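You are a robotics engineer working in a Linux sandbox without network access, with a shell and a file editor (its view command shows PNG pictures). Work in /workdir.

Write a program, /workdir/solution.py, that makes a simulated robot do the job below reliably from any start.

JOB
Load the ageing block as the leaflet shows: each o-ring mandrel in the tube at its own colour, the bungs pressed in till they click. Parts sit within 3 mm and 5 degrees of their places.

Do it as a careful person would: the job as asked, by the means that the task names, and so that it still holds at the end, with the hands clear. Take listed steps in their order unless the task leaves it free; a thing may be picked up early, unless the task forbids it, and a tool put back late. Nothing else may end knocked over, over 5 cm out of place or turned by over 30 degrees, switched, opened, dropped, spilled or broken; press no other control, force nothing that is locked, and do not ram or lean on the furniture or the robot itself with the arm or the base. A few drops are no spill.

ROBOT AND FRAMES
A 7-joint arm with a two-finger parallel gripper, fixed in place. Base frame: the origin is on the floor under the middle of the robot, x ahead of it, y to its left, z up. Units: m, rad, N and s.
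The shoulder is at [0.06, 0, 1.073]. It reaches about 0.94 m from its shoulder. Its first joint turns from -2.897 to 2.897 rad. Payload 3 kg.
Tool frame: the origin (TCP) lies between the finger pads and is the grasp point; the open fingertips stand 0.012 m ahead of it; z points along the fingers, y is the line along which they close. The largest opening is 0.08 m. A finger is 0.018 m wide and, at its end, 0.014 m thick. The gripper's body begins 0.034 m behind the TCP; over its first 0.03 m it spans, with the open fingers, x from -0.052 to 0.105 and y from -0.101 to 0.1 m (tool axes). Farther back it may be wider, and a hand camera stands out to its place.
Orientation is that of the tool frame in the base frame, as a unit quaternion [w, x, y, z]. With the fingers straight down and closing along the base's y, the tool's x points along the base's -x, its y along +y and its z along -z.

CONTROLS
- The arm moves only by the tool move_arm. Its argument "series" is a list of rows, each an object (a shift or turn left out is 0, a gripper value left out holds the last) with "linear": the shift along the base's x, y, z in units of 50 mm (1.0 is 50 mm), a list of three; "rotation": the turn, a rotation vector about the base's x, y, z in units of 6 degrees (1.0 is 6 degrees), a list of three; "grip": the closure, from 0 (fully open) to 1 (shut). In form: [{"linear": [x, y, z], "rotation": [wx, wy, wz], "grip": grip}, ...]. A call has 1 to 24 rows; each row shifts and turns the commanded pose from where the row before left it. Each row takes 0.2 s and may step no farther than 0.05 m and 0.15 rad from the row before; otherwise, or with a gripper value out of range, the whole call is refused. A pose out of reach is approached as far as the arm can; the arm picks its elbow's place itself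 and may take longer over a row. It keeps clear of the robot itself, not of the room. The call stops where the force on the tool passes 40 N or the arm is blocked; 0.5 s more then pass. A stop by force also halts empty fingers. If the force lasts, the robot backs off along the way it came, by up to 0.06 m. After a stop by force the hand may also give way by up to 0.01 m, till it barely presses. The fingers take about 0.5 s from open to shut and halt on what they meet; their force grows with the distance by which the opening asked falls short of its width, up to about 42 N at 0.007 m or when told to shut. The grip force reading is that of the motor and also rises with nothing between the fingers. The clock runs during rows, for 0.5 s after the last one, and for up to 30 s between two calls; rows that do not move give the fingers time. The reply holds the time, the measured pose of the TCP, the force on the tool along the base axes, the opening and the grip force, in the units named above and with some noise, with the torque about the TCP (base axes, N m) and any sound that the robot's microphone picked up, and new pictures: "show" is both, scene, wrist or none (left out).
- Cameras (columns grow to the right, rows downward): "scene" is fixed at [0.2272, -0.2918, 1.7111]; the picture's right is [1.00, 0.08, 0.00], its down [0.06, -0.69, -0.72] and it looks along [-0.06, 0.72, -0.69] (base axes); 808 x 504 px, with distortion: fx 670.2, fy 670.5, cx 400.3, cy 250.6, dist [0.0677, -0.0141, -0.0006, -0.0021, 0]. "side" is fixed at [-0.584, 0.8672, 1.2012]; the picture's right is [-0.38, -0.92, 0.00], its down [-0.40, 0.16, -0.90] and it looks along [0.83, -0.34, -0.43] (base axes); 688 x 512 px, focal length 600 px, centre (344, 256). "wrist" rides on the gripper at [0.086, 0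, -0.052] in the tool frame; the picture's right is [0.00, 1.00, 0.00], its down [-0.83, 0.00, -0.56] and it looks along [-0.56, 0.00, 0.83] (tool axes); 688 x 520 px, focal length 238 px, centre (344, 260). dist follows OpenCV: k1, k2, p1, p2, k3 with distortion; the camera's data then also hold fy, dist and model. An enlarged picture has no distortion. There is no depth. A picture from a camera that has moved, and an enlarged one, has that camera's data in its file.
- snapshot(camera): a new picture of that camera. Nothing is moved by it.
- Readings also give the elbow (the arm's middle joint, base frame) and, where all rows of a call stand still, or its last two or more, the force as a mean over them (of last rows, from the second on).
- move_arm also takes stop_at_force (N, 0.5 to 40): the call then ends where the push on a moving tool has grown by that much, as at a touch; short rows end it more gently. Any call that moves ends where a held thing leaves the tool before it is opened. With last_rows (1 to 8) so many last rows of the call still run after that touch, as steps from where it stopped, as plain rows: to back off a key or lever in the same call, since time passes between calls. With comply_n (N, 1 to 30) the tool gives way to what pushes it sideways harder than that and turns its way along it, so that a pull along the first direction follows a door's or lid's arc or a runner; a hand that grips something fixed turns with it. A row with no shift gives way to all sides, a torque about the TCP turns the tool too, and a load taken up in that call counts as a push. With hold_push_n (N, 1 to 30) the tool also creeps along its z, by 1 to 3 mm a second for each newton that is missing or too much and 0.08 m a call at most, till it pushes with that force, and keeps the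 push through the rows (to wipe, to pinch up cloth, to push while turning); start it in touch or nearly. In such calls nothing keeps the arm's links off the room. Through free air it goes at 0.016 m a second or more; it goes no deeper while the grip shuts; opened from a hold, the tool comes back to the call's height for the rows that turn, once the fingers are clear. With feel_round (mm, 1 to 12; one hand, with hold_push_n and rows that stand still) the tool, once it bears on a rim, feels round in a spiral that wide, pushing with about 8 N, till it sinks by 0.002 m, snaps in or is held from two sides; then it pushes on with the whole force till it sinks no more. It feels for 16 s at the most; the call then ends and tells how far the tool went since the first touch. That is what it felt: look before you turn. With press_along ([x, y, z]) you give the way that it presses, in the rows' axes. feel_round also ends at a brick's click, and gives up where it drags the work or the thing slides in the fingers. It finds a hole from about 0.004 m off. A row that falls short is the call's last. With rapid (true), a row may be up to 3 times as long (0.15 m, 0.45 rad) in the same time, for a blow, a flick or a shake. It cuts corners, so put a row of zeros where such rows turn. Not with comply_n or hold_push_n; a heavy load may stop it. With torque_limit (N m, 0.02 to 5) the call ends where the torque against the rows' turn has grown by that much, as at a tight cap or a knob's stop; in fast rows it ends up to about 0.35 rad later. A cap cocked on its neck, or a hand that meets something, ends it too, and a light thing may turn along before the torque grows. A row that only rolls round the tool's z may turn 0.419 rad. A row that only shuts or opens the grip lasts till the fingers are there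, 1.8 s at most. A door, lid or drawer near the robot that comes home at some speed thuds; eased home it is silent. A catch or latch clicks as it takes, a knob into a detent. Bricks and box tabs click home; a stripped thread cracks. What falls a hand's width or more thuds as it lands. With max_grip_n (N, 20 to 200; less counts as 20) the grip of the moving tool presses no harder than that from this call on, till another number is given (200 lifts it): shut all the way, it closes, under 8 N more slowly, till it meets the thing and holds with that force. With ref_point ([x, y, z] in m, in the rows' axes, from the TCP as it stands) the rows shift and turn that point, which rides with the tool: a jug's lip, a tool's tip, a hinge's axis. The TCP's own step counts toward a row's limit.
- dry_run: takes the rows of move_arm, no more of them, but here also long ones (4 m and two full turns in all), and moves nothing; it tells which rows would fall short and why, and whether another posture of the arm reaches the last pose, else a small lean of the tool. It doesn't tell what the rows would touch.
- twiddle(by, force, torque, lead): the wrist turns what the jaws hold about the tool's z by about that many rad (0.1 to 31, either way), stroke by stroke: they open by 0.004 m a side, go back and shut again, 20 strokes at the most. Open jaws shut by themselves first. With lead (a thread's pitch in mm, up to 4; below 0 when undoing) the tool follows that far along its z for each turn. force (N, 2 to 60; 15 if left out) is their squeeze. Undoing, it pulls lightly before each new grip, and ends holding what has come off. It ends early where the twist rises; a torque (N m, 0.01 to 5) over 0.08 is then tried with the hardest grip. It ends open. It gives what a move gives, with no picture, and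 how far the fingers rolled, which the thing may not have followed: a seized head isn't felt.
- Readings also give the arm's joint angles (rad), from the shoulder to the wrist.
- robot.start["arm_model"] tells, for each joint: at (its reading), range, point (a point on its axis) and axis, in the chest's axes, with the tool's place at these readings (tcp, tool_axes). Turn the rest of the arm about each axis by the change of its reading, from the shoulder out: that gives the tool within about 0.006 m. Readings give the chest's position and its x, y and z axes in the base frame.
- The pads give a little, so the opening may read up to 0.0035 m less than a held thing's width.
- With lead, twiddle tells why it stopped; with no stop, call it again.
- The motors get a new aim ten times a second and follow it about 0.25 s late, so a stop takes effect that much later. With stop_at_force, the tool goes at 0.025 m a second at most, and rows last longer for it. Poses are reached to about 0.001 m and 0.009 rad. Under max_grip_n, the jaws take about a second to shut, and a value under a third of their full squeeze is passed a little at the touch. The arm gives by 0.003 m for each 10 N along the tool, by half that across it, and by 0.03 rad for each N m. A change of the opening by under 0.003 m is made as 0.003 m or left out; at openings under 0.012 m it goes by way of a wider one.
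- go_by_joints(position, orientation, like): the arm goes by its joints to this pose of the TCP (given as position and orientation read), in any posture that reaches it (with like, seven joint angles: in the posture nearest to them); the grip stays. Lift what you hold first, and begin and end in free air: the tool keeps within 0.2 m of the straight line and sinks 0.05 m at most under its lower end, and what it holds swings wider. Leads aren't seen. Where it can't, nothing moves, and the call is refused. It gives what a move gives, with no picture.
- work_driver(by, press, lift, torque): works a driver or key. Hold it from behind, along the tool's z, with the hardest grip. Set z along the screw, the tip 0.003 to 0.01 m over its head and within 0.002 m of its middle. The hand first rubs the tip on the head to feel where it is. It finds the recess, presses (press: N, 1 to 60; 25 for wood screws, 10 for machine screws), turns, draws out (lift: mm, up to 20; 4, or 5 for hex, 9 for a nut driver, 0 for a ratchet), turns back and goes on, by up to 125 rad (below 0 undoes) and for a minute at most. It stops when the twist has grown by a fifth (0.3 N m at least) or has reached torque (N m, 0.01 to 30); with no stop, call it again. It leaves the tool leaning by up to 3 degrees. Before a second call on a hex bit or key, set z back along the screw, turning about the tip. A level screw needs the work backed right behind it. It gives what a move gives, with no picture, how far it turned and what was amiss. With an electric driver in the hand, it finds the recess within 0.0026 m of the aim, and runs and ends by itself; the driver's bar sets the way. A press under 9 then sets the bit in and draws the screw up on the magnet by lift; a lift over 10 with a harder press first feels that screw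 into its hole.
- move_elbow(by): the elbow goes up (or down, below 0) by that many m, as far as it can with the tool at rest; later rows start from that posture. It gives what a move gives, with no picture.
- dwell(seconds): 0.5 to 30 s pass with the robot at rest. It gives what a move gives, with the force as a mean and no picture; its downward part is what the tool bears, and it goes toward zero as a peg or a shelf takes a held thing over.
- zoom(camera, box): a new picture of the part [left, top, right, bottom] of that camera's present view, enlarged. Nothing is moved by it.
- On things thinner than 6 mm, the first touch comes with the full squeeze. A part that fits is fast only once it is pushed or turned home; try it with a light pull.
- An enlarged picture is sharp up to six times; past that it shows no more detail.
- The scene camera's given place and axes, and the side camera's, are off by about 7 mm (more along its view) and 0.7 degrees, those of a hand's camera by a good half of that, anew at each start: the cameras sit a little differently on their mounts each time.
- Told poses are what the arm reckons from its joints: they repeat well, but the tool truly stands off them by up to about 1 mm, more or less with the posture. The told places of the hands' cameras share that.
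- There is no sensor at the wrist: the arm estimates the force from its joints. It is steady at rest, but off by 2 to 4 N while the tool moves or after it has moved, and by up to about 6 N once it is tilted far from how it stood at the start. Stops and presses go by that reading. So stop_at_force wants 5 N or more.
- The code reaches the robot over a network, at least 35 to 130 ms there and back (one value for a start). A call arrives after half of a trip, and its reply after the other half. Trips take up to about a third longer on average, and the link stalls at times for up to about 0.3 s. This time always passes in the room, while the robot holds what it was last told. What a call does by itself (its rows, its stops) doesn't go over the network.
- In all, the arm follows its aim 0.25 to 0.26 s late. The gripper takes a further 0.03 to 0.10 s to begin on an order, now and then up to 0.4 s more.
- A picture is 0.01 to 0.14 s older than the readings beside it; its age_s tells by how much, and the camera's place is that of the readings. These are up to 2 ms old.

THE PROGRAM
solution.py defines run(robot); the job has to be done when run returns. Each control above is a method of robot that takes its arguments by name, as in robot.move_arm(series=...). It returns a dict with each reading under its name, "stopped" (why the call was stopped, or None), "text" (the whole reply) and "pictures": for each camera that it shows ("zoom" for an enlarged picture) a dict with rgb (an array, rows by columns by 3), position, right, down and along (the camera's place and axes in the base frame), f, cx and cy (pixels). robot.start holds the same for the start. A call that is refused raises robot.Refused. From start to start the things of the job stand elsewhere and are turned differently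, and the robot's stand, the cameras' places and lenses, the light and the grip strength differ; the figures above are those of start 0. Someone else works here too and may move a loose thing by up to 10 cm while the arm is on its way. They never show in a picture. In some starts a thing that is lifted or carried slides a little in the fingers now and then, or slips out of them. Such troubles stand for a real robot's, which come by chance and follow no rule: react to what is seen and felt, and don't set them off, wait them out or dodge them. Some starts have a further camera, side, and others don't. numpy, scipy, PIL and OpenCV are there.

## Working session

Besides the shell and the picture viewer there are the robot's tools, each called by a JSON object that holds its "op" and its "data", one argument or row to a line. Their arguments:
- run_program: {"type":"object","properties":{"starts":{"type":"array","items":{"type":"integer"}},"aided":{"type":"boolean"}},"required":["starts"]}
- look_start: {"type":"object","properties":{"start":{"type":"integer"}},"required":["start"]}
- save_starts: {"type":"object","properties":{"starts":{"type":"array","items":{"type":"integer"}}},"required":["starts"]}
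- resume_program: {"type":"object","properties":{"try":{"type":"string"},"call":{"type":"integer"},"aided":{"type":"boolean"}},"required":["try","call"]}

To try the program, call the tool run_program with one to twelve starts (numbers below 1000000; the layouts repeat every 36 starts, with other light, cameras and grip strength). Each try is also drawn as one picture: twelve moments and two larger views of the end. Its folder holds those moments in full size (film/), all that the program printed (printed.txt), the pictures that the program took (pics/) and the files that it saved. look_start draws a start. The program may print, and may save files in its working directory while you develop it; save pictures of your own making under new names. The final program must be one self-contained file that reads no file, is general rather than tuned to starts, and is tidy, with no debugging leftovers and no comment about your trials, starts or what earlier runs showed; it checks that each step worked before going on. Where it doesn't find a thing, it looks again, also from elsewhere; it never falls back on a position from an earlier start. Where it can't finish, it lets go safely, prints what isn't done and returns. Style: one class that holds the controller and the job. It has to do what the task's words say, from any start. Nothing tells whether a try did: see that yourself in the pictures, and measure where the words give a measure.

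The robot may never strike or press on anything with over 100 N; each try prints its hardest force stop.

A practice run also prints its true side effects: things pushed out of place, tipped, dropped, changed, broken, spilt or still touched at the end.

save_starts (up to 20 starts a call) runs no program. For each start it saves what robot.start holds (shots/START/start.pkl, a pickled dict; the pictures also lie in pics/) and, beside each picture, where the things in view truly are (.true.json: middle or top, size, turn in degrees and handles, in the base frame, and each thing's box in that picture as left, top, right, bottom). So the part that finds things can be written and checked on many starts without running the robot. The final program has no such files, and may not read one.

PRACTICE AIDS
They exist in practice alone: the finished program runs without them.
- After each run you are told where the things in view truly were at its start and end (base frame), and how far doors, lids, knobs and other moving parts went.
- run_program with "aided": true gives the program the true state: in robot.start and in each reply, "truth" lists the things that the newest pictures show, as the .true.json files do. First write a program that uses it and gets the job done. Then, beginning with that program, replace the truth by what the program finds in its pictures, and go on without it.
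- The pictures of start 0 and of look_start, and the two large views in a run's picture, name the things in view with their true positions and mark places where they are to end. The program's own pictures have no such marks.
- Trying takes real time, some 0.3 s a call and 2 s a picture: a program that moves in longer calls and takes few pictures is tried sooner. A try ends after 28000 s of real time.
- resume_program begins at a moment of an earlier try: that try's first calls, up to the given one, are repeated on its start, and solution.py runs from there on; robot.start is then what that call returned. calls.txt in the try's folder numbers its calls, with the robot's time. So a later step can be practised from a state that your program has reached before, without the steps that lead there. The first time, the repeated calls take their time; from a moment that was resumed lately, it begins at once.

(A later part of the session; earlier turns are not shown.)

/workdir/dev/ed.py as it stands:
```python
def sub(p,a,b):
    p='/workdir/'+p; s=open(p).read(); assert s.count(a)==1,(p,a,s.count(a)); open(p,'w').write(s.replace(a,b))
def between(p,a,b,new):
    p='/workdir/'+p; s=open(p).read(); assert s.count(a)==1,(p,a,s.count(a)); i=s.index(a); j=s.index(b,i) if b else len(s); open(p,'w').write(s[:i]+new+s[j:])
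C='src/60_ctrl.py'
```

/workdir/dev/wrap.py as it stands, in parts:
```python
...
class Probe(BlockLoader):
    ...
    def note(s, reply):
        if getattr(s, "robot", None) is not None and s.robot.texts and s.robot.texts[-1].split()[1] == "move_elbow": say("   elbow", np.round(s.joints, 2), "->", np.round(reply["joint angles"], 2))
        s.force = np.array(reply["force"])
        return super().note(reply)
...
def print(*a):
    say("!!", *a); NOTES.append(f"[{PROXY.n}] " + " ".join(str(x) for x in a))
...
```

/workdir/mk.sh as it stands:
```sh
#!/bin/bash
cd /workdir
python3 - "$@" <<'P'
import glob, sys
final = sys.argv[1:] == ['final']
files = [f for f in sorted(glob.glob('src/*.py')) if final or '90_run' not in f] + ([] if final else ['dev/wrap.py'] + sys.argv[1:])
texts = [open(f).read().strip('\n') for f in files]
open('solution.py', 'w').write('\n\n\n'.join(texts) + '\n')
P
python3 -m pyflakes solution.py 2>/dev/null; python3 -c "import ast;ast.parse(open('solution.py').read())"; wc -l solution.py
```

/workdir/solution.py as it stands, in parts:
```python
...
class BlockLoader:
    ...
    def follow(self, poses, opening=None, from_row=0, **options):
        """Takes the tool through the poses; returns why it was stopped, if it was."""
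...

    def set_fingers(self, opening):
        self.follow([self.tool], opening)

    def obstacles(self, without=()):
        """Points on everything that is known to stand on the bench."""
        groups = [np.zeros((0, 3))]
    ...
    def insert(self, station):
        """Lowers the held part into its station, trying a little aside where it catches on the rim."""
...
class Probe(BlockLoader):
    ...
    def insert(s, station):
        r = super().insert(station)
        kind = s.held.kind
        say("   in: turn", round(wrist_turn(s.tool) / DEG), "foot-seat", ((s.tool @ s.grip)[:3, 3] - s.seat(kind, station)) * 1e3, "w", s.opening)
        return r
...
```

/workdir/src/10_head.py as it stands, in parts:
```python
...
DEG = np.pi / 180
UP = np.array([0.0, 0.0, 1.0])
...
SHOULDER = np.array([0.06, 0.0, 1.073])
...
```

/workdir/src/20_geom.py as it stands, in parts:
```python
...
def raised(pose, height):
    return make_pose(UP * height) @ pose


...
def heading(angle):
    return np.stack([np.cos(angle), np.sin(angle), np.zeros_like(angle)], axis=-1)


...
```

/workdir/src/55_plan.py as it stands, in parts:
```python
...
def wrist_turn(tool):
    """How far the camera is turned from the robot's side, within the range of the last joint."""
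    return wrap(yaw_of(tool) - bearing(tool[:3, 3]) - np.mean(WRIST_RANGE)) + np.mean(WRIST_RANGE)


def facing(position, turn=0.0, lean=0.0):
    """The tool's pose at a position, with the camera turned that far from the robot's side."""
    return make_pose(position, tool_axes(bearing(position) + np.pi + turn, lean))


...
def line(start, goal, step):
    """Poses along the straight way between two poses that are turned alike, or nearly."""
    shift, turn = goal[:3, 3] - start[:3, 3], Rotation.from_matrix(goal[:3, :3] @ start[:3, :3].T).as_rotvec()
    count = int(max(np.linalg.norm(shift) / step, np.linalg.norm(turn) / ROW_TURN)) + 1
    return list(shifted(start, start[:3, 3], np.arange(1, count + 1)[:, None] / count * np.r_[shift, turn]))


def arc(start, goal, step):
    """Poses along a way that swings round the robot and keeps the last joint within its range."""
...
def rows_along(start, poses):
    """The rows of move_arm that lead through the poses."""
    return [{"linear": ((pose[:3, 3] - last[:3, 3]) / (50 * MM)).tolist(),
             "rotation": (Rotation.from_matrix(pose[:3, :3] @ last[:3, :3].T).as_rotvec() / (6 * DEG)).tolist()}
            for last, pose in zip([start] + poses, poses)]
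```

```bash
cd /workdir && sed -n '/^#382 /p' runs/058_start189/texts.txt | cut -c150-420; sed -n '/^#396 /p' runs/058_start194/texts.txt | cut -c150-420; sed -n '/^#38[4-9] \|^#39[0-3] /p' runs/058_start189/texts.txt | cut -c1-175;  awk '/STOP 382/{f=1} f' runs/058_start189/detail.txt | head -42 | cut -c1-120 | awk '!/held#/ || (++n%4==1) || (n%4==2)' | head -28; grep -h -B1 "force on the tool passed" runs/0[345]*/texts.txt | grep -A1 "^#.* zoom" | grep -c passed;  grep -h "force on the tool passed" runs/0[345]*/texts.txt | wc -l
```

```text
anded pose is now the measured one | t=550.9 | position=[0.5816, 0.0216, 0.7866] | force=[1.3, -1.9, -0.1] | mean force=[0.75, -2.46, 3.55] | grip_width=0.0077 | finger_force=45.0 | joint angles=[-0.188, 0.473, 0.202, 2.29, -0.248, 0.403, 0.22] | stops so far=1, the hard
anded pose is now the measured one | t=591.0 | position=[0.278, 0.4007, 0.7867] | force=[-2.1, 1.6, -1.5] | mean force=[-1.55, 0.33, -0.24] | grip_width=0.0076 | finger_force=38.1 | joint angles=[1.161, 0.351, -0.072, 2.519, 0.093, 0.278, -0.565] | stops so far=1, the ha
#384 move_arm {'series': 20} t=555.7 | position=[0.6528, 0.2706, 0.922] | force=[-0.8, -1.5, -0.9] | mean force=[-0.44, -1.15, -0.81] | grip_width=0.0082 | finger_force=0.0 | 
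#385 snapshot {'camera': 'wrist'} taken=
#386 zoom {'camera': 'wrist', 'box': [215, 175, 482, 441]} 1.95 times; it has an f, cx and cy of its own=
#387 move_arm {'series': 5} t=558.1 | position=[0.6527, 0.2693, 0.9006] | force=[0.5, -0.3, -1.4] | mean force=[0.4, -0.2, -1.38] | grip_width=0.0082 | finger_force=0.0 | join
#388 zoom {'camera': 'wrist', 'box': [229, 205, 470, 446]} 2.16 times; it has an f, cx and cy of its own=
#389 move_arm {'series': 4} t=560.4 | position=[0.6485, 0.2706, 0.8938] | force=[2.4, -0.3, 0.0] | mean force=[2.25, -0.29, 0.04] | grip_width=0.0082 | finger_force=0.0 | join
#390 move_arm {'series': 10, 'stop_at_force': 8} t=563.0 | position=[0.6485, 0.2708, 0.8688] | force=[0.7, -0.8, -1.9] | grip_width=0.0082 | finger_force=0.1 | joint angles=[0
#391 move_arm {'series': 1} t=563.9 | position=[0.6484, 0.2708, 0.8689] | force=[0.7, -0.8, -1.9] | mean force=[0.7, -0.79, -1.91] | grip_width=0.0161 | finger_force=0.1 | joi
#392 move_arm {'series': 8} t=566.1 | position=[0.6478, 0.2708, 0.9316] | force=[1.1, -0.5, -0.6] | mean force=[1.14, -0.42, -0.45] | grip_width=0.0161 | finger_force=0.0 | jo
#393 zoom {'camera': 'wrist', 'box': [270, 183, 427, 340]} 3.31 times; it has an f, cx and cy of its own=
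   STOP 382 stopped in row 1: the force on the tool passed its limit at 40 N (the readings are from after the stop); the
   block#385 0.97 d [-0.   0.3  0. ]
   held#386 0.32 dfoot [0.1 0.  0. ] dtop [0.1 0.  0. ]
   held#386 0.33 dfoot [1.6 0.  1. ] dtop [1.6 0.  1. ]
   bung#386 0.87 dfoot [ 0.5  0.  -0. ] dtop [ 0.5  0.  -0. ]
   held#388 0.29 dfoot [-0.1  0.  -0. ] dtop [-0.1  0.  -0. ]
   held#388 0.32 dfoot [ 2.8  0.  -6.8] dtop [ 2.8  0.  -6.8]
   in: turn -35 foot-seat [ 0.3 -0.3 -3.1] w 0.0082
   pipe#393 0.21 dfoot [-0.7 -2.2  2. ] dtop [-0.7 -2.2  2. ]
   not seated pipe 1
!! Setback: the pipe isn't seen in its place.
   elbow [ 0.   0.5  0.4  1.9 -0.3  0.8  0.2] -> [ 0.3  0.4  0.1  1.9 -0.1  0.7  0. ]
   block#396 0.98 d [ 0.  -0.2  0. ]
   pipe#397 0.17 dfoot [2.2 2.3 1.9] dtop [2.2 2.3 1.9]
   not seated pipe 1
   block#399 0.96 d [-0.1  0.1  0. ]
   pipe#400 0.14 dfoot [ 2.8 -2.7  1.9] dtop [ 2.8 -2.7  1.9]
   not seated pipe 1
   block#403 0.96 d [ 0.2 -0.3  0. ]
   pipe#404 0.16 dfoot [-0.2 -1.   2. ] dtop [-0.2 -1.   2. ]
   not seated pipe 1
   askew pipe 1 0.24 foot-entry [ -5.5   1.5 -16.1] tilt 21 middle [657.2 265.5 854.8] s 5.2
   elbow [ 0.2 -0.4 -0.3  2.5 -0.1  1.   0.1] -> [ 0.2 -0.4 -0.3  2.5 -0.1  1.   0.1]
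   block#415 0.96 d [-0.1  0.5  0. ]
bench ['tube', 'pipe'] pip:0.75 pip:0.64 pip:0.55 call 417
pipe 1 tilt 0 call 418 t 609.5: at [581.  21. 735.] turn -2 lean 0 hold [ 0.  0. 52.] open 24 plan s 1.4
   pipe#422 0.87 dfoot [ 0.7  0.3 -0. ] dtop [ 0.7  0.3 -0. ]
   pipe#426 0.82 dfoot [ 0.7 -0.   0. ] dtop [ 0.7 -0.   0. ]
2
5
```

```bash
cd /workdir && python3 - <<'E'
import sys; sys.path.insert(0,'dev')
from ed import *
sub(C,'''    def set_fingers(self, opening):
        self.follow([self.tool], opening)
''','''    def set_fingers(self, opening):
        """Opens or shuts the fingers, a second time if a stop by force has halted them."""
        if self.follow([self.tool], opening):
            self.follow([self.tool], opening)
''')
E
./mk.sh final && python3 dev/lint.py; cp solution.py final_v3.py; ./mk.sh
```

```text
1967 solution.py
unused in free_hand {'attempt'}
once: ['__init__']
self undefined set() self unused set()
long [] blank3 0
2111 solution.py
```

{"op": "run_program", "data": {
  "starts": [200,201,202,203,204,205,206,207,208,209,210,211]
}}

```text
start 200: the program ran to its end; ended at 17 s after 8 calls; force stops 0; side effects: none; picture: runs/061_start200/film.png
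truly, at the start (base frame, m): ageing block middle [0.183, 0.59, 0.757], turned -44.0 degrees; ageing tube middle [-0.125, 0.799, 0.772], turned 131.0 degrees; ageing tube middle [-0.065, 0.551, 0.772], turned 14.0 degrees; ageing tube middle [0.005, 0.831, 0.772], turned 171.0 degrees; ageing tube middle [0.04, 0.74, 0.772], turned -24.0 degrees; o-ring mandrel middle [0.304, 0.269, 0.762], turned 128.0 degrees; o-ring mandrel middle [0.234, 0.314, 0.762], turned -89.0 degrees; o-ring mandrel middle [0.437, 0.377, 0.762], turned 121.0 degrees; o-ring mandrel middle [0.309, 0.343, 0.762], turned -8.0 degrees; vent pipe middle [0.314, 0.474, 0.766], turned 13.0 degrees; vent pipe middle [0.324, 0.43, 0.766], turned 13.0 degrees; vent pipe middle [0.358, 0.485, 0.766], turned 13.0 degrees; vent pipe middle [0.369, 0.44, 0.766], turned 13.0 degrees; bored bung middle [0.028, 0.547, 0.742], turned -44.0 degrees; bored bung middle [0.09, 0.506, 0.742], turned 173.0 degrees; bored bung middle [0.175, 0.361, 0.742], turned 121.0 degrees
truly, at the end (base frame, m): ageing block middle [0.183, 0.59, 0.757], turned -44.0 degrees; ageing tube middle [-0.125, 0.799, 0.772], turned 131.0 degrees; ageing tube middle [-0.065, 0.551, 0.772], turned 14.0 degrees; ageing tube middle [0.005, 0.831, 0.772], turned 171.0 degrees; ageing tube middle [0.04, 0.74, 0.772], turned -24.0 degrees; o-ring mandrel middle [0.304, 0.269, 0.762], turned 128.0 degrees; o-ring mandrel middle [0.234, 0.314, 0.762], turned -89.0 degrees; o-ring mandrel middle [0.437, 0.377, 0.762], turned 121.0 degrees; o-ring mandrel middle [0.309, 0.343, 0.762], turned -8.0 degrees; vent pipe middle [0.314, 0.474, 0.766], turned 13.0 degrees; vent pipe middle [0.324, 0.43, 0.766], turned 13.0 degrees; vent pipe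 middle [0.358, 0.485, 0.766], turned 13.0 degrees; vent pipe middle [0.369, 0.44, 0.766], turned 13.0 degrees; bored bung middle [0.028, 0.547, 0.742], turned -44.0 degrees; bored bung middle [0.09, 0.506, 0.742], turned 173.0 degrees; bored bung middle [0.175, 0.361, 0.742], turned 121.0 degrees
[1] Setback: stopped in row 2: the arm was blocked (arm near the robot's body); the commanded pose is now the measured one.
[2] Setback: stopped in row 2: the arm was blocked (arm near the robot's body); the commanded pose is now the measured one.
[3] Setback: stopped in row 2: the arm was blocked (arm near the robot's body); the commanded pose is now the measured one.
[4] Setback: stopped in row 1: the arm was blocked (arm near the robot's body); the commanded pose is now the measured one.
[5] Setback: stopped in row 6: the arm was blocked (arm near the robot's body); the commanded pose is now the measured one.
[6] Setback: stopped in row 7: the arm was blocked (arm near the robot's body); the commanded pose is now the measured one.
[8] Not done: the red station, from its tube on.
[8] Not done: the black station, from its tube on.
[8] Not done: the blue station, from its tube on.
[8] Not done: the green station, from its tube on.
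loaded 0 clicked 0 calls 8 real 19

start 201: the program ran to its end; ended at 568 s after 419 calls; force stops 0; side effects: none; picture: runs/061_start201/film.png
truly, at the start (base frame, m): ageing block middle [0.528, 0.494, 0.757], turned 140.0 degrees; ageing tube middle [0.183, 0.73, 0.772], turned -44.0 degrees; ageing tube middle [0.216, 0.551, 0.772], turned -7.0 degrees; ageing tube middle [0.257, 0.762, 0.772], turned 11.0 degrees; ageing tube middle [0.435, 0.636, 0.772], turned -117.0 degrees; o-ring mandrel middle [0.584, 0.28, 0.762], turned 32.0 degrees; o-ring mandrel middle [0.494, 0.28, 0.762], turned 38.0 degrees; o-ring mandrel middle [0.707, 0.223, 0.762], turned 146.0 degrees; o-ring mandrel middle [0.608, 0.144, 0.762], turned -87.0 degrees; vent pipe middle [0.639, 0.384, 0.766], turned 42.0 degrees; vent pipe middle [0.67, 0.35, 0.766], turned 42.0 degrees; vent pipe middle [0.673, 0.415, 0.766], turned 42.0 degrees; vent pipe middle [0.704, 0.381, 0.766], turned 42.0 degrees; bored bung middle [0.405, 0.479, 0.742], turned -175.0 degrees; bored bung middle [0.5, 0.39, 0.742], turned 112.0 degrees; bored bung middle [0.39, 0.398, 0.742], turned 34.0 degrees
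truly, at the end (base frame, m): ageing block middle [0.528, 0.494, 0.757], turned 140.0 degrees; ageing tube middle [0.587, 0.432, 0.787], turned -4.0 degrees; ageing tube middle [0.544, 0.469, 0.787], turned -16.0 degrees; ageing tube middle [0.457, 0.542, 0.787], turned 127.0 degrees; ageing tube middle [0.5, 0.505, 0.787], turned -29.0 degrees; o-ring mandrel middle [0.587, 0.433, 0.781], turned 126.0 degrees; o-ring mandrel middle [0.543, 0.47, 0.781], turned 107.0 degrees; o-ring mandrel middle [0.5, 0.506, 0.781], turned -23.0 degrees; o-ring mandrel middle [0.456, 0.543, 0.781], turned 31.0 degrees; vent pipe middle [0.5, 0.506, 0.856], turned 95.0 degrees; vent pipe middle [0.587, 0.433, 0.856], turned 85.0 degrees; vent pipe middle [0.456, 0.542, 0.856], turned 43.0 degrees; vent pipe middle [0.544, 0.47, 0.856], turned 95.0 degrees; bored bung middle [0.457, 0.542, 0.83], turned 37.0 degrees; bored bung middle [0.5, 0.505, 0.83], turned -119.0 degrees; bored bung middle [0.544, 0.469, 0.83], turned 74.0 degrees

loaded 16 clicked 4 calls 419 real 1024

start 202: the program ran to its end; ended at 620 s after 415 calls; force stops 0; side effects: none; picture: runs/061_start202/film.png
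truly, at the start (base frame, m): ageing block middle [0.599, 0.424, 0.757], turned -61.0 degrees; ageing tube middle [0.227, 0.531, 0.776], turned 47.0 degrees; ageing tube middle [0.381, 0.437, 0.772], turned 78.0 degrees; ageing tube middle [0.389, 0.693, 0.772], turned 178.0 degrees; ageing tube middle [0.414, 0.355, 0.772], turned -126.0 degrees; o-ring mandrel middle [0.781, 0.313, 0.762], turned 33.0 degrees; o-ring mandrel middle [0.599, 0.094, 0.762], turned -23.0 degrees; o-ring mandrel middle [0.649, 0.215, 0.762], turned 77.0 degrees; o-ring mandrel middle [0.656, 0.07, 0.762], turned -162.0 degrees; vent pipe middle [0.549, 0.26, 0.766], turned 42.0 degrees; vent pipe middle [0.579, 0.226, 0.766], turned 42.0 degrees; vent pipe middle [0.583, 0.291, 0.766], turned 42.0 degrees; vent pipe middle [0.613, 0.256, 0.766], turned 42.0 degrees; bored bung middle [0.306, 0.405, 0.742], turned -39.0 degrees; bored bung middle [0.472, 0.23, 0.742], turned 73.0 degrees; bored bung middle [0.457, 0.311, 0.742], turned -19.0 degrees
truly, at the end (base frame, m): ageing block middle [0.599, 0.424, 0.757], turned -61.0 degrees; ageing tube middle [0.565, 0.503, 0.787], turned -169.0 degrees; ageing tube middle [0.592, 0.453, 0.787], turned 131.0 degrees; ageing tube middle [0.648, 0.354, 0.787], turned -89.0 degrees; ageing tube middle [0.62, 0.403, 0.787], turned 50.0 degrees; o-ring mandrel middle [0.565, 0.503, 0.781], turned -138.0 degrees; o-ring mandrel middle [0.593, 0.453, 0.781], turned 52.0 degrees; o-ring mandrel middle [0.619, 0.404, 0.781], turned -120.0 degrees; o-ring mandrel middle [0.649, 0.353, 0.781], turned -71.0 degrees; vent pipe middle [0.592, 0.453, 0.856], turned 55.0 degrees; vent pipe middle [0.565, 0.503, 0.856], turned 85.0 degrees; vent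 pipe middle [0.648, 0.354, 0.856], turned 32.0 degrees; vent pipe middle [0.62, 0.403, 0.856], turned -15.0 degrees; bored bung middle [0.592, 0.453, 0.83], turned 41.0 degrees; bored bung middle [0.565, 0.503, 0.83], turned -79.0 degrees; bored bung middle [0.648, 0.354, 0.83], turned 91.0 degrees

loaded 16 clicked 4 calls 415 real 1040

start 203: the program ran to its end; ended at 562 s after 416 calls; force stops 0; side effects: none; picture: runs/061_start203/film.png
truly, at the start (base frame, m): ageing block middle [0.52, 0.381, 0.757], turned 72.0 degrees; ageing tube middle [0.426, 0.663, 0.772], turned -59.0 degrees; ageing tube middle [0.428, 0.563, 0.772], turned -101.0 degrees; ageing tube middle [0.467, 0.782, 0.772], turned -20.0 degrees; ageing tube middle [0.57, 0.597, 0.776], turned 13.0 degrees; o-ring mandrel middle [0.575, 0.105, 0.762], turned 38.0 degrees; o-ring mandrel middle [0.392, 0.186, 0.762], turned -60.0 degrees; o-ring mandrel middle [0.441, 0.144, 0.762], turned 12.0 degrees; o-ring mandrel middle [0.404, 0.061, 0.762], turned 156.0 degrees; vent pipe middle [0.501, 0.218, 0.766], turned -2.0 degrees; vent pipe middle [0.5, 0.172, 0.766], turned -2.0 degrees; vent pipe middle [0.547, 0.216, 0.766], turned -2.0 degrees; vent pipe middle [0.546, 0.17, 0.766], turned -2.0 degrees; bored bung middle [0.384, 0.499, 0.742], turned -133.0 degrees; bored bung middle [0.387, 0.439, 0.742], turned 15.0 degrees; bored bung middle [0.399, 0.356, 0.742], turned 49.0 degrees
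truly, at the end (base frame, m): ageing block middle [0.52, 0.381, 0.757], turned 72.0 degrees; ageing tube middle [0.503, 0.357, 0.787], turned 0.0 degrees; ageing tube middle [0.485, 0.302, 0.787], turned -57.0 degrees; ageing tube middle [0.538, 0.465, 0.787], turned 46.0 degrees; ageing tube middle [0.52, 0.411, 0.787], turned 93.0 degrees; o-ring mandrel middle [0.485, 0.303, 0.781], turned 114.0 degrees; o-ring mandrel middle [0.502, 0.356, 0.781], turned 26.0 degrees; o-ring mandrel middle [0.521, 0.411, 0.781], turned 90.0 degrees; o-ring mandrel middle [0.539, 0.465, 0.781], turned -123.0 degrees; vent pipe middle [0.537, 0.465, 0.856], turned -45.0 degrees; vent pipe middle [0.484, 0.302, 0.856], turned -45.0 degrees; vent pipe middle [0.521, 0.41, 0.856], turned -15.0 degrees; vent pipe middle [0.502, 0.357, 0.856], turned -45.0 degrees; bored bung middle [0.503, 0.357, 0.83], turned -90.0 degrees; bored bung middle [0.52, 0.411, 0.83], turned 93.0 degrees; bored bung middle [0.538, 0.465, 0.83], turned -134.0 degrees

loaded 16 clicked 4 calls 416 real 1011

start 204: the program ran to its end; ended at 723 s after 498 calls; force stops 0; side effects: none; picture: runs/061_start204/film.png
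truly, at the start (base frame, m): ageing block middle [0.611, 0.179, 0.757], turned -70.0 degrees; ageing tube middle [0.42, 0.494, 0.772], turned -149.0 degrees; ageing tube middle [0.389, 0.352, 0.772], turned 83.0 degrees; ageing tube middle [0.669, 0.372, 0.772], turned -142.0 degrees; ageing tube middle [0.584, 0.337, 0.772], turned -2.0 degrees; o-ring mandrel middle [0.574, -0.108, 0.762], turned -1.0 degrees; o-ring mandrel middle [0.368, -0.044, 0.762], turned 11.0 degrees; o-ring mandrel middle [0.487, -0.146, 0.762], turned -37.0 degrees; o-ring mandrel middle [0.373, -0.114, 0.762], turned -158.0 degrees; vent pipe middle [0.438, 0.029, 0.766], turned -18.0 degrees; vent pipe middle [0.424, -0.015, 0.766], turned -18.0 degrees; vent pipe middle [0.482, 0.015, 0.766], turned -18.0 degrees; vent pipe middle [0.468, -0.029, 0.766], turned -18.0 degrees; bored bung middle [0.449, 0.199, 0.742], turned -10.0 degrees; bored bung middle [0.465, 0.282, 0.742], turned -152.0 degrees; bored bung middle [0.465, 0.095, 0.742], turned -84.0 degrees
truly, at the end (base frame, m): ageing block middle [0.611, 0.179, 0.757], turned -70.0 degrees; ageing tube middle [0.629, 0.156, 0.787], turned -47.0 degrees; ageing tube middle [0.61, 0.209, 0.787], turned -138.0 degrees; ageing tube middle [0.591, 0.263, 0.787], turned -147.0 degrees; ageing tube middle [0.648, 0.102, 0.787], turned 127.0 degrees; o-ring mandrel middle [0.591, 0.263, 0.781], turned 34.0 degrees; o-ring mandrel middle [0.609, 0.209, 0.781], turned 154.0 degrees; o-ring mandrel middle [0.628, 0.155, 0.781], turned 110.0 degrees; o-ring mandrel middle [0.649, 0.101, 0.781], turned 14.0 degrees; vent pipe middle [0.59, 0.263, 0.856], turned -10.0 degrees; vent pipe middle [0.609, 0.209, 0.856], turned 5.0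 degrees; vent pipe middle [0.629, 0.156, 0.856], turned -20.0 degrees; vent pipe middle [0.648, 0.102, 0.856], turned -5.0 degrees; bored bung middle [0.648, 0.102, 0.83], turned 127.0 degrees; bored bung middle [0.591, 0.263, 0.83], turned -57.0 degrees; bored bung middle [0.629, 0.156, 0.83], turned 43.0 degrees
[210] Setback: the bung slipped out of the fingers.
loaded 16 clicked 4 calls 498 real 1220

start 205: the program ran to its end; ended at 740 s after 489 calls; force stops 0; side effects: none; picture: runs/061_start205/film.png
truly, at the start (base frame, m): ageing block middle [0.523, 0.496, 0.757], turned -47.0 degrees; ageing tube middle [0.158, 0.647, 0.772], turned -160.0 degrees; ageing tube middle [0.253, 0.525, 0.772], turned -179.0 degrees; ageing tube middle [0.284, 0.737, 0.772], turned -62.0 degrees; ageing tube middle [0.361, 0.598, 0.776], turned 31.0 degrees; o-ring mandrel middle [0.595, 0.248, 0.762], turned -88.0 degrees; o-ring mandrel middle [0.551, 0.223, 0.762], turned -48.0 degrees; o-ring mandrel middle [0.804, 0.298, 0.762], turned 12.0 degrees; o-ring mandrel middle [0.613, 0.138, 0.762], turned 45.0 degrees; vent pipe middle [0.669, 0.346, 0.766], turned 32.0 degrees; vent pipe middle [0.694, 0.307, 0.766], turned 32.0 degrees; vent pipe middle [0.708, 0.37, 0.766], turned 32.0 degrees; vent pipe middle [0.733, 0.331, 0.766], turned 32.0 degrees; bored bung middle [0.344, 0.485, 0.742], turned -147.0 degrees; bored bung middle [0.435, 0.437, 0.742], turned 71.0 degrees; bored bung middle [0.507, 0.258, 0.742], turned 53.0 degrees
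truly, at the end (base frame, m): ageing block middle [0.523, 0.496, 0.757], turned -47.0 degrees; ageing tube middle [0.51, 0.523, 0.787], turned 153.0 degrees; ageing tube middle [0.47, 0.564, 0.787], turned -151.0 degrees; ageing tube middle [0.587, 0.439, 0.787], turned -117.0 degrees; ageing tube middle [0.549, 0.481, 0.787], turned 19.0 degrees; o-ring mandrel middle [0.47, 0.565, 0.781], turned -28.0 degrees; o-ring mandrel middle [0.51, 0.522, 0.781], turned 113.0 degrees; o-ring mandrel middle [0.549, 0.482, 0.781], turned 56.0 degrees; o-ring mandrel middle [0.587, 0.44, 0.781], turned 44.0 degrees; vent pipe middle [0.51, 0.523, 0.856], turned 69.0 degrees; vent pipe middle [0.471, 0.564, 0.856], turned 95.0 degrees; vent pipe middle [0.549, 0.481, 0.856], turned -1.0 degrees; vent pipe middle [0.588, 0.439, 0.856], turned 42.0 degrees; bored bung middle [0.51, 0.523, 0.83], turned -117.0 degrees; bored bung middle [0.549, 0.481, 0.83], turned 109.0 degrees; bored bung middle [0.47, 0.564, 0.83], turned 119.0 degrees
[152] Setback: the mandrel slipped out of the fingers.
[351] Setback: a bung isn't where it was.
loaded 16 clicked 4 calls 489 real 1125

start 206: the program ran to its end; ended at 2375 s after 1211 calls; force stops 0; side effects: none; picture: runs/061_start206/film.png
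truly, at the start (base frame, m): ageing block middle [0.543, 0.35, 0.757], turned -103.0 degrees; ageing tube middle [0.374, 0.673, 0.772], turned -10.0 degrees; ageing tube middle [0.403, 0.438, 0.772], turned -7.0 degrees; ageing tube middle [0.493, 0.609, 0.776], turned 2.0 degrees; ageing tube middle [0.495, 0.546, 0.776], turned 2.0 degrees; o-ring mandrel middle [0.599, 0.152, 0.762], turned 74.0 degrees; o-ring mandrel middle [0.356, 0.275, 0.762], turned 93.0 degrees; o-ring mandrel middle [0.54, 0.001, 0.762], turned -160.0 degrees; o-ring mandrel middle [0.388, 0.058, 0.762], turned -5.0 degrees; vent pipe middle [0.43, 0.156, 0.766], turned 13.0 degrees; vent pipe middle [0.44, 0.111, 0.766], turned 13.0 degrees; vent pipe middle [0.475, 0.166, 0.766], turned 13.0 degrees; vent pipe middle [0.485, 0.121, 0.766], turned 13.0 degrees; bored bung middle [0.392, 0.339, 0.742], turned 76.0 degrees; bored bung middle [0.346, 0.412, 0.742], turned -149.0 degrees; bored bung middle [0.428, 0.264, 0.742], turned 168.0 degrees
truly, at the end (base frame, m): ageing block middle [0.533, 0.347, 0.757], turned -106.0 degrees; ageing tube middle [0.518, 0.262, 0.787], turned -42.0 degrees; ageing tube middle [0.549, 0.372, 0.787], turned 134.0 degrees; ageing tube middle [0.534, 0.316, 0.787], turned -2.0 degrees; ageing tube middle [0.565, 0.426, 0.787], turned 82.0 degrees; o-ring mandrel middle [0.565, 0.426, 0.781], turned 163.0 degrees; o-ring mandrel middle [0.549, 0.371, 0.781], turned -140.0 degrees; o-ring mandrel middle [0.535, 0.317, 0.781], turned -152.0 degrees; o-ring mandrel middle [0.522, 0.287, 0.796], turned -89.0 degrees; vent pipe middle [0.564, 0.427, 0.856], turned -29.0 degrees; vent pipe middle [0.549, 0.372, 0.856], turned -15.0 degrees; vent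 pipe middle [0.534, 0.317, 0.856], turned -39.0 degrees; vent pipe middle [0.485, 0.121, 0.766], turned 13.0 degrees; bored bung middle [0.534, 0.316, 0.83], turned 178.0 degrees; bored bung middle [0.565, 0.426, 0.83], turned -8.0 degrees; bored bung middle [0.428, 0.264, 0.742], turned 168.0 degrees
[183] Setback: the mandrel slipped out of the fingers.
[272] Setback: no mandrel is to be seen.
[375] Setback: no mandrel is to be seen.
[497] Setback: no mandrel is to be seen.
[584] Setback: no mandrel is to be seen.
[685] Setback: no mandrel is to be seen.
[794] Setback: no mandrel is to be seen.
[953] Setback: the bung won't go in.
[1064] Setback: the pipe slipped out of the fingers.
[1211] Not done: the green station, from its mandrel on.
loaded 13 clicked 3 calls 1211 real 2880

start 207: the program ran to its end; ended at 576 s after 414 calls; force stops 0; side effects: none; picture: runs/061_start207/film.png
truly, at the start (base frame, m): ageing block middle [0.218, 0.543, 0.757], turned -61.0 degrees; ageing tube middle [-0.127, 0.713, 0.772], turned -178.0 degrees; ageing tube middle [-0.048, 0.549, 0.772], turned -64.0 degrees; ageing tube middle [0.05, 0.723, 0.772], turned 79.0 degrees; ageing tube middle [0.086, 0.648, 0.772], turned -88.0 degrees; o-ring mandrel middle [0.344, 0.402, 0.762], turned -104.0 degrees; o-ring mandrel middle [0.329, 0.266, 0.762], turned -54.0 degrees; o-ring mandrel middle [0.404, 0.317, 0.762], turned 122.0 degrees; o-ring mandrel middle [0.195, 0.26, 0.762], turned -171.0 degrees; vent pipe middle [0.192, 0.344, 0.766], turned 53.0 degrees; vent pipe middle [0.228, 0.316, 0.766], turned 53.0 degrees; vent pipe middle [0.219, 0.38, 0.766], turned 53.0 degrees; vent pipe middle [0.256, 0.353, 0.766], turned 53.0 degrees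; bored bung middle [0.081, 0.417, 0.742], turned 39.0 degrees; bored bung middle [0.102, 0.507, 0.742], turned -170.0 degrees; bored bung middle [0.171, 0.429, 0.742], turned 48.0 degrees
truly, at the end (base frame, m): ageing block middle [0.218, 0.543, 0.757], turned -61.0 degrees; ageing tube middle [0.239, 0.522, 0.787], turned -121.0 degrees; ageing tube middle [0.212, 0.572, 0.787], turned 11.0 degrees; ageing tube middle [0.184, 0.622, 0.787], turned 103.0 degrees; ageing tube middle [0.266, 0.472, 0.787], turned -58.0 degrees; o-ring mandrel middle [0.184, 0.623, 0.781], turned -89.0 degrees; o-ring mandrel middle [0.211, 0.573, 0.781], turned 40.0 degrees; o-ring mandrel middle [0.239, 0.522, 0.781], turned -148.0 degrees; o-ring mandrel middle [0.266, 0.472, 0.781], turned -108.0 degrees; vent pipe middle [0.184, 0.622, 0.856], turned 11.0 degrees; vent pipe middle [0.212, 0.572, 0.856], turned 40.0 degrees; vent pipe middle [0.24, 0.522, 0.856], turned 5.0 degrees; vent pipe middle [0.267, 0.472, 0.856], turned 38.0 degrees; bored bung middle [0.184, 0.622, 0.83], turned 103.0 degrees; bored bung middle [0.212, 0.572, 0.83], turned 11.0 degrees; bored bung middle [0.266, 0.472, 0.83], turned -148.0 degrees

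loaded 16 clicked 4 calls 414 real 978

start 208: the program ran to its end; ended at 548 s after 406 calls; force stops 0; side effects: none; picture: runs/061_start208/film.png
truly, at the start (base frame, m): ageing block middle [0.462, 0.601, 0.757], turned -38.0 degrees; ageing tube middle [0.108, 0.693, 0.772], turned 48.0 degrees; ageing tube middle [0.187, 0.563, 0.772], turned -133.0 degrees; ageing tube middle [0.196, 0.785, 0.772], turned 5.0 degrees; ageing tube middle [0.327, 0.579, 0.772], turned -29.0 degrees; o-ring mandrel middle [0.622, 0.461, 0.762], turned -36.0 degrees; o-ring mandrel middle [0.557, 0.279, 0.762], turned -112.0 degrees; o-ring mandrel middle [0.598, 0.338, 0.762], turned -142.0 degrees; o-ring mandrel middle [0.679, 0.354, 0.762], turned -13.0 degrees; vent pipe middle [0.435, 0.321, 0.766], turned 65.0 degrees; vent pipe middle [0.477, 0.301, 0.766], turned 65.0 degrees; vent pipe middle [0.455, 0.363, 0.766], turned 65.0 degrees; vent pipe middle [0.497, 0.343, 0.766], turned 65.0 degrees; bored bung middle [0.406, 0.507, 0.742], turned -10.0 degrees; bored bung middle [0.279, 0.508, 0.742], turned 158.0 degrees; bored bung middle [0.422, 0.432, 0.742], turned 109.0 degrees
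truly, at the end (base frame, m): ageing block middle [0.462, 0.601, 0.757], turned -38.0 degrees; ageing tube middle [0.445, 0.625, 0.787], turned 1.0 degrees; ageing tube middle [0.399, 0.66, 0.787], turned -136.0 degrees; ageing tube middle [0.535, 0.555, 0.787], turned 56.0 degrees; ageing tube middle [0.49, 0.59, 0.787], turned -62.0 degrees; o-ring mandrel middle [0.4, 0.661, 0.781], turned 7.0 degrees; o-ring mandrel middle [0.445, 0.625, 0.781], turned 10.0 degrees; o-ring mandrel middle [0.49, 0.591, 0.781], turned -85.0 degrees; o-ring mandrel middle [0.534, 0.555, 0.781], turned -8.0 degrees; vent pipe middle [0.445, 0.624, 0.856], turned 81.0 degrees; vent pipe middle [0.399, 0.661, 0.856], turned 105.0 degrees; vent pipe middle [0.535, 0.555, 0.856], turned 71.0 degrees; vent pipe middle [0.49, 0.591, 0.856], turned 95.0 degrees; bored bung middle [0.49, 0.59, 0.83], turned 28.0 degrees; bored bung middle [0.445, 0.625, 0.83], turned -179.0 degrees; bored bung middle [0.535, 0.555, 0.83], turned 146.0 degrees

loaded 16 clicked 4 calls 406 real 947

start 209: the program ran to its end; ended at 623 s after 442 calls; force stops 0; side effects: none; picture: runs/061_start209/film.png
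truly, at the start (base frame, m): ageing block middle [0.417, 0.608, 0.757], turned -38.0 degrees; ageing tube middle [0.049, 0.696, 0.776], turned 53.0 degrees; ageing tube middle [0.238, 0.64, 0.772], turned 92.0 degrees; ageing tube middle [0.212, 0.824, 0.772], turned 40.0 degrees; ageing tube middle [0.253, 0.755, 0.772], turned -156.0 degrees; o-ring mandrel middle [0.3, 0.37, 0.762], turned -50.0 degrees; o-ring mandrel middle [0.381, 0.353, 0.762], turned -23.0 degrees; o-ring mandrel middle [0.504, 0.378, 0.762], turned -134.0 degrees; o-ring mandrel middle [0.467, 0.422, 0.762], turned 65.0 degrees; vent pipe middle [0.353, 0.484, 0.766], turned 19.0 degrees; vent pipe middle [0.368, 0.44, 0.766], turned 19.0 degrees; vent pipe middle [0.396, 0.499, 0.766], turned 19.0 degrees; vent pipe middle [0.411, 0.455, 0.766], turned 19.0 degrees; bored bung middle [0.167, 0.532, 0.742], turned -127.0 degrees; bored bung middle [0.266, 0.569, 0.742], turned 80.0 degrees; bored bung middle [0.243, 0.495, 0.742], turned -11.0 degrees
truly, at the end (base frame, m): ageing block middle [0.417, 0.608, 0.757], turned -38.0 degrees; ageing tube middle [0.355, 0.667, 0.787], turned 101.0 degrees; ageing tube middle [0.4, 0.632, 0.787], turned 73.0 degrees; ageing tube middle [0.49, 0.563, 0.787], turned 107.0 degrees; ageing tube middle [0.445, 0.597, 0.787], turned -47.0 degrees; o-ring mandrel middle [0.355, 0.668, 0.781], turned 25.0 degrees; o-ring mandrel middle [0.4, 0.633, 0.781], turned 22.0 degrees; o-ring mandrel middle [0.445, 0.597, 0.781], turned 4.0 degrees; o-ring mandrel middle [0.49, 0.562, 0.781], turned 42.0 degrees; vent pipe middle [0.354, 0.667, 0.856], turned 15.0 degrees; vent pipe middle [0.49, 0.563, 0.856], turned 5.0 degrees; vent pipe middle [0.4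, 0.632, 0.856], turned 17.0 degrees; vent pipe middle [0.444, 0.597, 0.856], turned -15.0 degrees; bored bung middle [0.4, 0.632, 0.83], turned -107.0 degrees; bored bung middle [0.355, 0.667, 0.83], turned -169.0 degrees; bored bung middle [0.49, 0.563, 0.83], turned 17.0 degrees
[375] Setback: the pipe slipped out of the fingers.
loaded 16 clicked 4 calls 442 real 1026

start 210: the program ran to its end; ended at 586 s after 435 calls; force stops 0; side effects: none; picture: runs/061_start210/film.png
truly, at the start (base frame, m): ageing block middle [0.386, 0.652, 0.757], turned -26.0 degrees; ageing tube middle [0.126, 0.638, 0.772], turned -175.0 degrees; ageing tube middle [0.163, 0.683, 0.776], turned 45.0 degrees; ageing tube middle [0.234, 0.804, 0.772], turned -176.0 degrees; ageing tube middle [0.208, 0.728, 0.776], turned 45.0 degrees; o-ring mandrel middle [0.608, 0.451, 0.762], turned 20.0 degrees; o-ring mandrel middle [0.468, 0.381, 0.762], turned 153.0 degrees; o-ring mandrel middle [0.559, 0.42, 0.762], turned 7.0 degrees; o-ring mandrel middle [0.537, 0.315, 0.762], turned 137.0 degrees; vent pipe middle [0.462, 0.47, 0.766], turned 48.0 degrees; vent pipe middle [0.496, 0.439, 0.766], turned 48.0 degrees; vent pipe middle [0.493, 0.504, 0.766], turned 48.0 degrees; vent pipe middle [0.527, 0.473, 0.766], turned 48.0 degrees; bored bung middle [0.242, 0.616, 0.742], turned 178.0 degrees; bored bung middle [0.333, 0.539, 0.742], turned 127.0 degrees; bored bung middle [0.401, 0.457, 0.742], turned -55.0 degrees
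truly, at the end (base frame, m): ageing block middle [0.386, 0.652, 0.757], turned -26.0 degrees; ageing tube middle [0.416, 0.647, 0.787], turned 172.0 degrees; ageing tube middle [0.313, 0.698, 0.787], turned 70.0 degrees; ageing tube middle [0.467, 0.621, 0.787], turned -53.0 degrees; ageing tube middle [0.365, 0.672, 0.787], turned 83.0 degrees; o-ring mandrel middle [0.313, 0.698, 0.781], turned 35.0 degrees; o-ring mandrel middle [0.364, 0.673, 0.781], turned -28.0 degrees; o-ring mandrel middle [0.416, 0.647, 0.781], turned 92.0 degrees; o-ring mandrel middle [0.468, 0.621, 0.781], turned -94.0 degrees; vent pipe middle [0.365, 0.672, 0.856], turned 68.0 degrees; vent pipe middle [0.314, 0.698, 0.856], turned 117.0 degrees; vent pipe middle [0.468, 0.621, 0.856], turned 58.0 degrees; vent pipe middle [0.415, 0.646, 0.856], turned 99.0 degrees; bored bung middle [0.467, 0.621, 0.83], turned -143.0 degrees; bored bung middle [0.313, 0.698, 0.83], turned -110.0 degrees; bored bung middle [0.365, 0.672, 0.83], turned -7.0 degrees

loaded 16 clicked 4 calls 435 real 1027

start 211: the program ran to its end; ended at 722 s after 508 calls; force stops 0; side effects: none; picture: runs/061_start211/film.png
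truly, at the start (base frame, m): ageing block middle [0.571, 0.291, 0.757], turned 126.0 degrees; ageing tube middle [0.38, 0.498, 0.772], turned 58.0 degrees; ageing tube middle [0.358, 0.413, 0.772], turned -14.0 degrees; ageing tube middle [0.526, 0.573, 0.776], turned 30.0 degrees; ageing tube middle [0.558, 0.517, 0.776], turned 30.0 degrees; o-ring mandrel middle [0.562, 0.073, 0.762], turned -142.0 degrees; o-ring mandrel middle [0.458, -0.014, 0.762], turned 10.0 degrees; o-ring mandrel middle [0.468, 0.032, 0.762], turned -101.0 degrees; o-ring mandrel middle [0.399, -0.05, 0.762], turned 101.0 degrees; vent pipe middle [0.462, 0.143, 0.766], turned -1.0 degrees; vent pipe middle [0.461, 0.097, 0.766], turned -1.0 degrees; vent pipe middle [0.508, 0.141, 0.766], turned -1.0 degrees; vent pipe middle [0.507, 0.095, 0.766], turned -1.0 degrees; bored bung middle [0.415, 0.384, 0.742], turned -16.0 degrees; bored bung middle [0.389, 0.289, 0.742], turned -146.0 degrees; bored bung middle [0.4, 0.189, 0.742], turned -179.0 degrees
truly, at the end (base frame, m): ageing block middle [0.571, 0.291, 0.757], turned 126.0 degrees; ageing tube middle [0.613, 0.216, 0.787], turned 135.0 degrees; ageing tube middle [0.58, 0.262, 0.787], turned -21.0 degrees; ageing tube middle [0.546, 0.308, 0.787], turned -156.0 degrees; ageing tube middle [0.513, 0.355, 0.787], turned 152.0 degrees; o-ring mandrel middle [0.612, 0.217, 0.781], turned -61.0 degrees; o-ring mandrel middle [0.58, 0.262, 0.781], turned 77.0 degrees; o-ring mandrel middle [0.546, 0.309, 0.781], turned 48.0 degrees; o-ring mandrel middle [0.513, 0.355, 0.781], turned 179.0 degrees; vent pipe middle [0.613, 0.216, 0.856], turned -15.0 degrees; vent pipe middle [0.58, 0.263, 0.856], turned 15.0 degrees; vent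 pipe middle [0.546, 0.309, 0.856], turned -15.0 degrees; vent pipe middle [0.514, 0.355, 0.856], turned 24.0 degrees; bored bung middle [0.546, 0.308, 0.83], turned -156.0 degrees; bored bung middle [0.58, 0.262, 0.83], turned -111.0 degrees; bored bung middle [0.513, 0.355, 0.83], turned -28.0 degrees
[215] Setback: the bung tipped in the tube's mouth.
[247] Setback: the red station isn't where it was.
loaded 16 clicked 4 calls 508 real 1163
```

```bash
cd /workdir; cut -c1-420 runs/061_start200/texts.txt | sed 's/; the commanded pose is now the measured one//; s/| grip_width[^|]*| finger_force[^|]*//' | head -8
```

```text
#1 move_arm {'series': 19} stopped=stopped in row 2: the arm was blocked (arm near the robot's body) | t=1.9 | position=[-0.1826, 0.4499, 1.0258] | force=[-0.7, -1.3, 0.4] | joint angles=[1.95, -0.058, 0.115, 2.26, 0.009, 0.937, 2.059] | stops so far=1 | stopped in row 2=the arm was blocked (arm near the robot's body); the commanded po
#2 move_arm {'series': 19} stopped=stopped in row 2: the arm was blocked (arm near the robot's body) | t=3.4 | position=[-0.1825, 0.4498, 1.0262] | force=[0.1, -2.5, 0.4] | joint angles=[1.946, -0.059, 0.119, 2.26, 0.009, 0.937, 2.059] | stops so far=2 | stopped in row 2=the arm was blocked (arm near the robot's body); the commanded po
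#3 move_arm {'series': 24} stopped=stopped in row 2: the arm was blocked (arm near the robot's body) | t=4.9 | position=[-0.1825, 0.4496, 1.0264] | force=[0.0, -1.6, -0.7] | joint angles=[1.943, -0.059, 0.122, 2.26, 0.009, 0.939, 2.059] | stops so far=3 | stopped in row 2=the arm was blocked (arm near the robot's body); the commanded p
#4 move_arm {'series': 24} stopped=stopped in row 1: the arm was blocked (arm near the robot's body) | t=6.3 | position=[-0.1825, 0.4494, 1.026] | force=[-0.3, -1.3, -0.7] | joint angles=[1.941, -0.059, 0.122, 2.26, 0.009, 0.939, 2.059] | stops so far=4 | stopped in row 1=the arm was blocked (arm near the robot's body); the commanded p
#5 move_arm {'series': 24} stopped=stopped in row 6: the arm was blocked (arm near the robot's body) | t=8.5 | position=[-0.1797, 0.4437, 1.0403] | force=[0.2, -0.9, 1.6] | joint angles=[2.143, -0.096, -0.077, 2.265, -0.007, 0.969, 1.836] | stops so far=5 | stopped in row 6=the arm was blocked (arm near the robot's body); the commanded
#6 move_arm {'series': 22} stopped=stopped in row 7: the arm was blocked (arm near the robot's body) | t=10.8 | position=[-0.1694, 0.4248, 1.0397] | force=[0.7, -0.8, 1.5] | joint angles=[2.276, -0.162, -0.204, 2.337, -0.037, 0.958, 1.482] | stops so far=6 | stopped in row 7=the arm was blocked (arm near the robot's body); the commande
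#7 move_arm {'series': 19} t=16.0 | position=[-0.1058, 0.3076, 1.0395] | force=[0.5, -1.3, 0.8] | mean force=[0.2, -1.41, 0.86] | joint angles=[2.78, -0.75, -0.684, 2.698, -0.494, 1.121, 0.407] | stops so far=6
#8 move_elbow {'by': 0.1} t=16.9 | position=[-0.1058, 0.3076, 1.0394] | force=[0.4, -1.4, 1.1] | joint angles=[2.78, -0.75, -0.684, 2.698, -0.494, 1.121, 0.407] | out of reach, approached as far as the arm can=row 1 | stops so far=6
```

View /workdir/runs/061_start200/film.png

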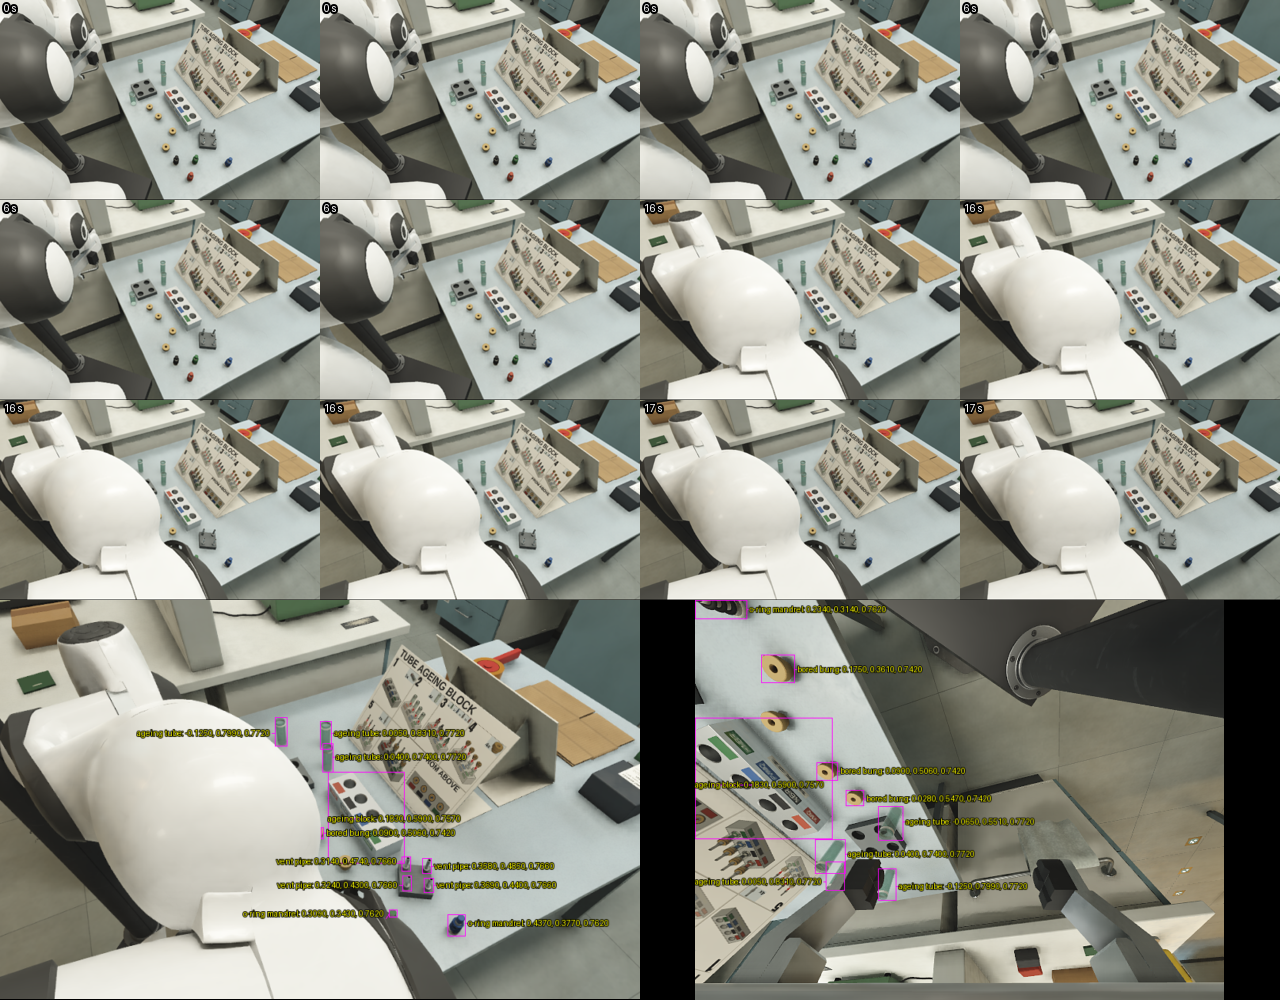

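```bash
cd /workdir && cat > dev/x_blocked.py <<'E'

def EXPERIMENT(job):
    r = job.robot; s = r.start
    print("start", np.round(s["position"], 4), np.round(s["joint angles"], 3).tolist(), np.round(s["elbow"], 3).tolist(), "turn", round(wrist_turn(job.tool) / DEG), "tool z", job.tool[:3, 2].round(2).tolist())
    print([(np.round(j["range"], 2).tolist()) for j in s["arm_model"]["joints"]] if isinstance(s["arm_model"], dict) and "joints" in s["arm_model"] else str(s["arm_model"])[:500])
    goal = facing(SHOULDER * [1, 1, 0] + heading(1.35) * 0.6 + UP * 1.04)
    print(r.dry_run(series=rows_along(job.tool, [raised(job.tool, 0.014)] + arc(raised(job.tool, 0.014), goal, 0.15)[::3]))["text"][:400])
    x = r.move_arm(series=rows_along(job.tool, line(job.tool, raised(job.tool, 0.014), 0.025) + [raised(job.tool, 0.014)] * 2)); job.note(x)
    print(x["text"][:700])
E
./mk.sh dev/x_blocked.py; grep -h "near the robot" runs/0*/texts.txt | wc -l; grep -l "near the robot" runs/0*/texts.txt; for f in runs/0[456]*/texts.txt; do head -1 $f | grep -c blocked; done | sort | uniq -c
```

```text
2121 solution.py
6
runs/061_start200/texts.txt
     71 0
      1 1
```

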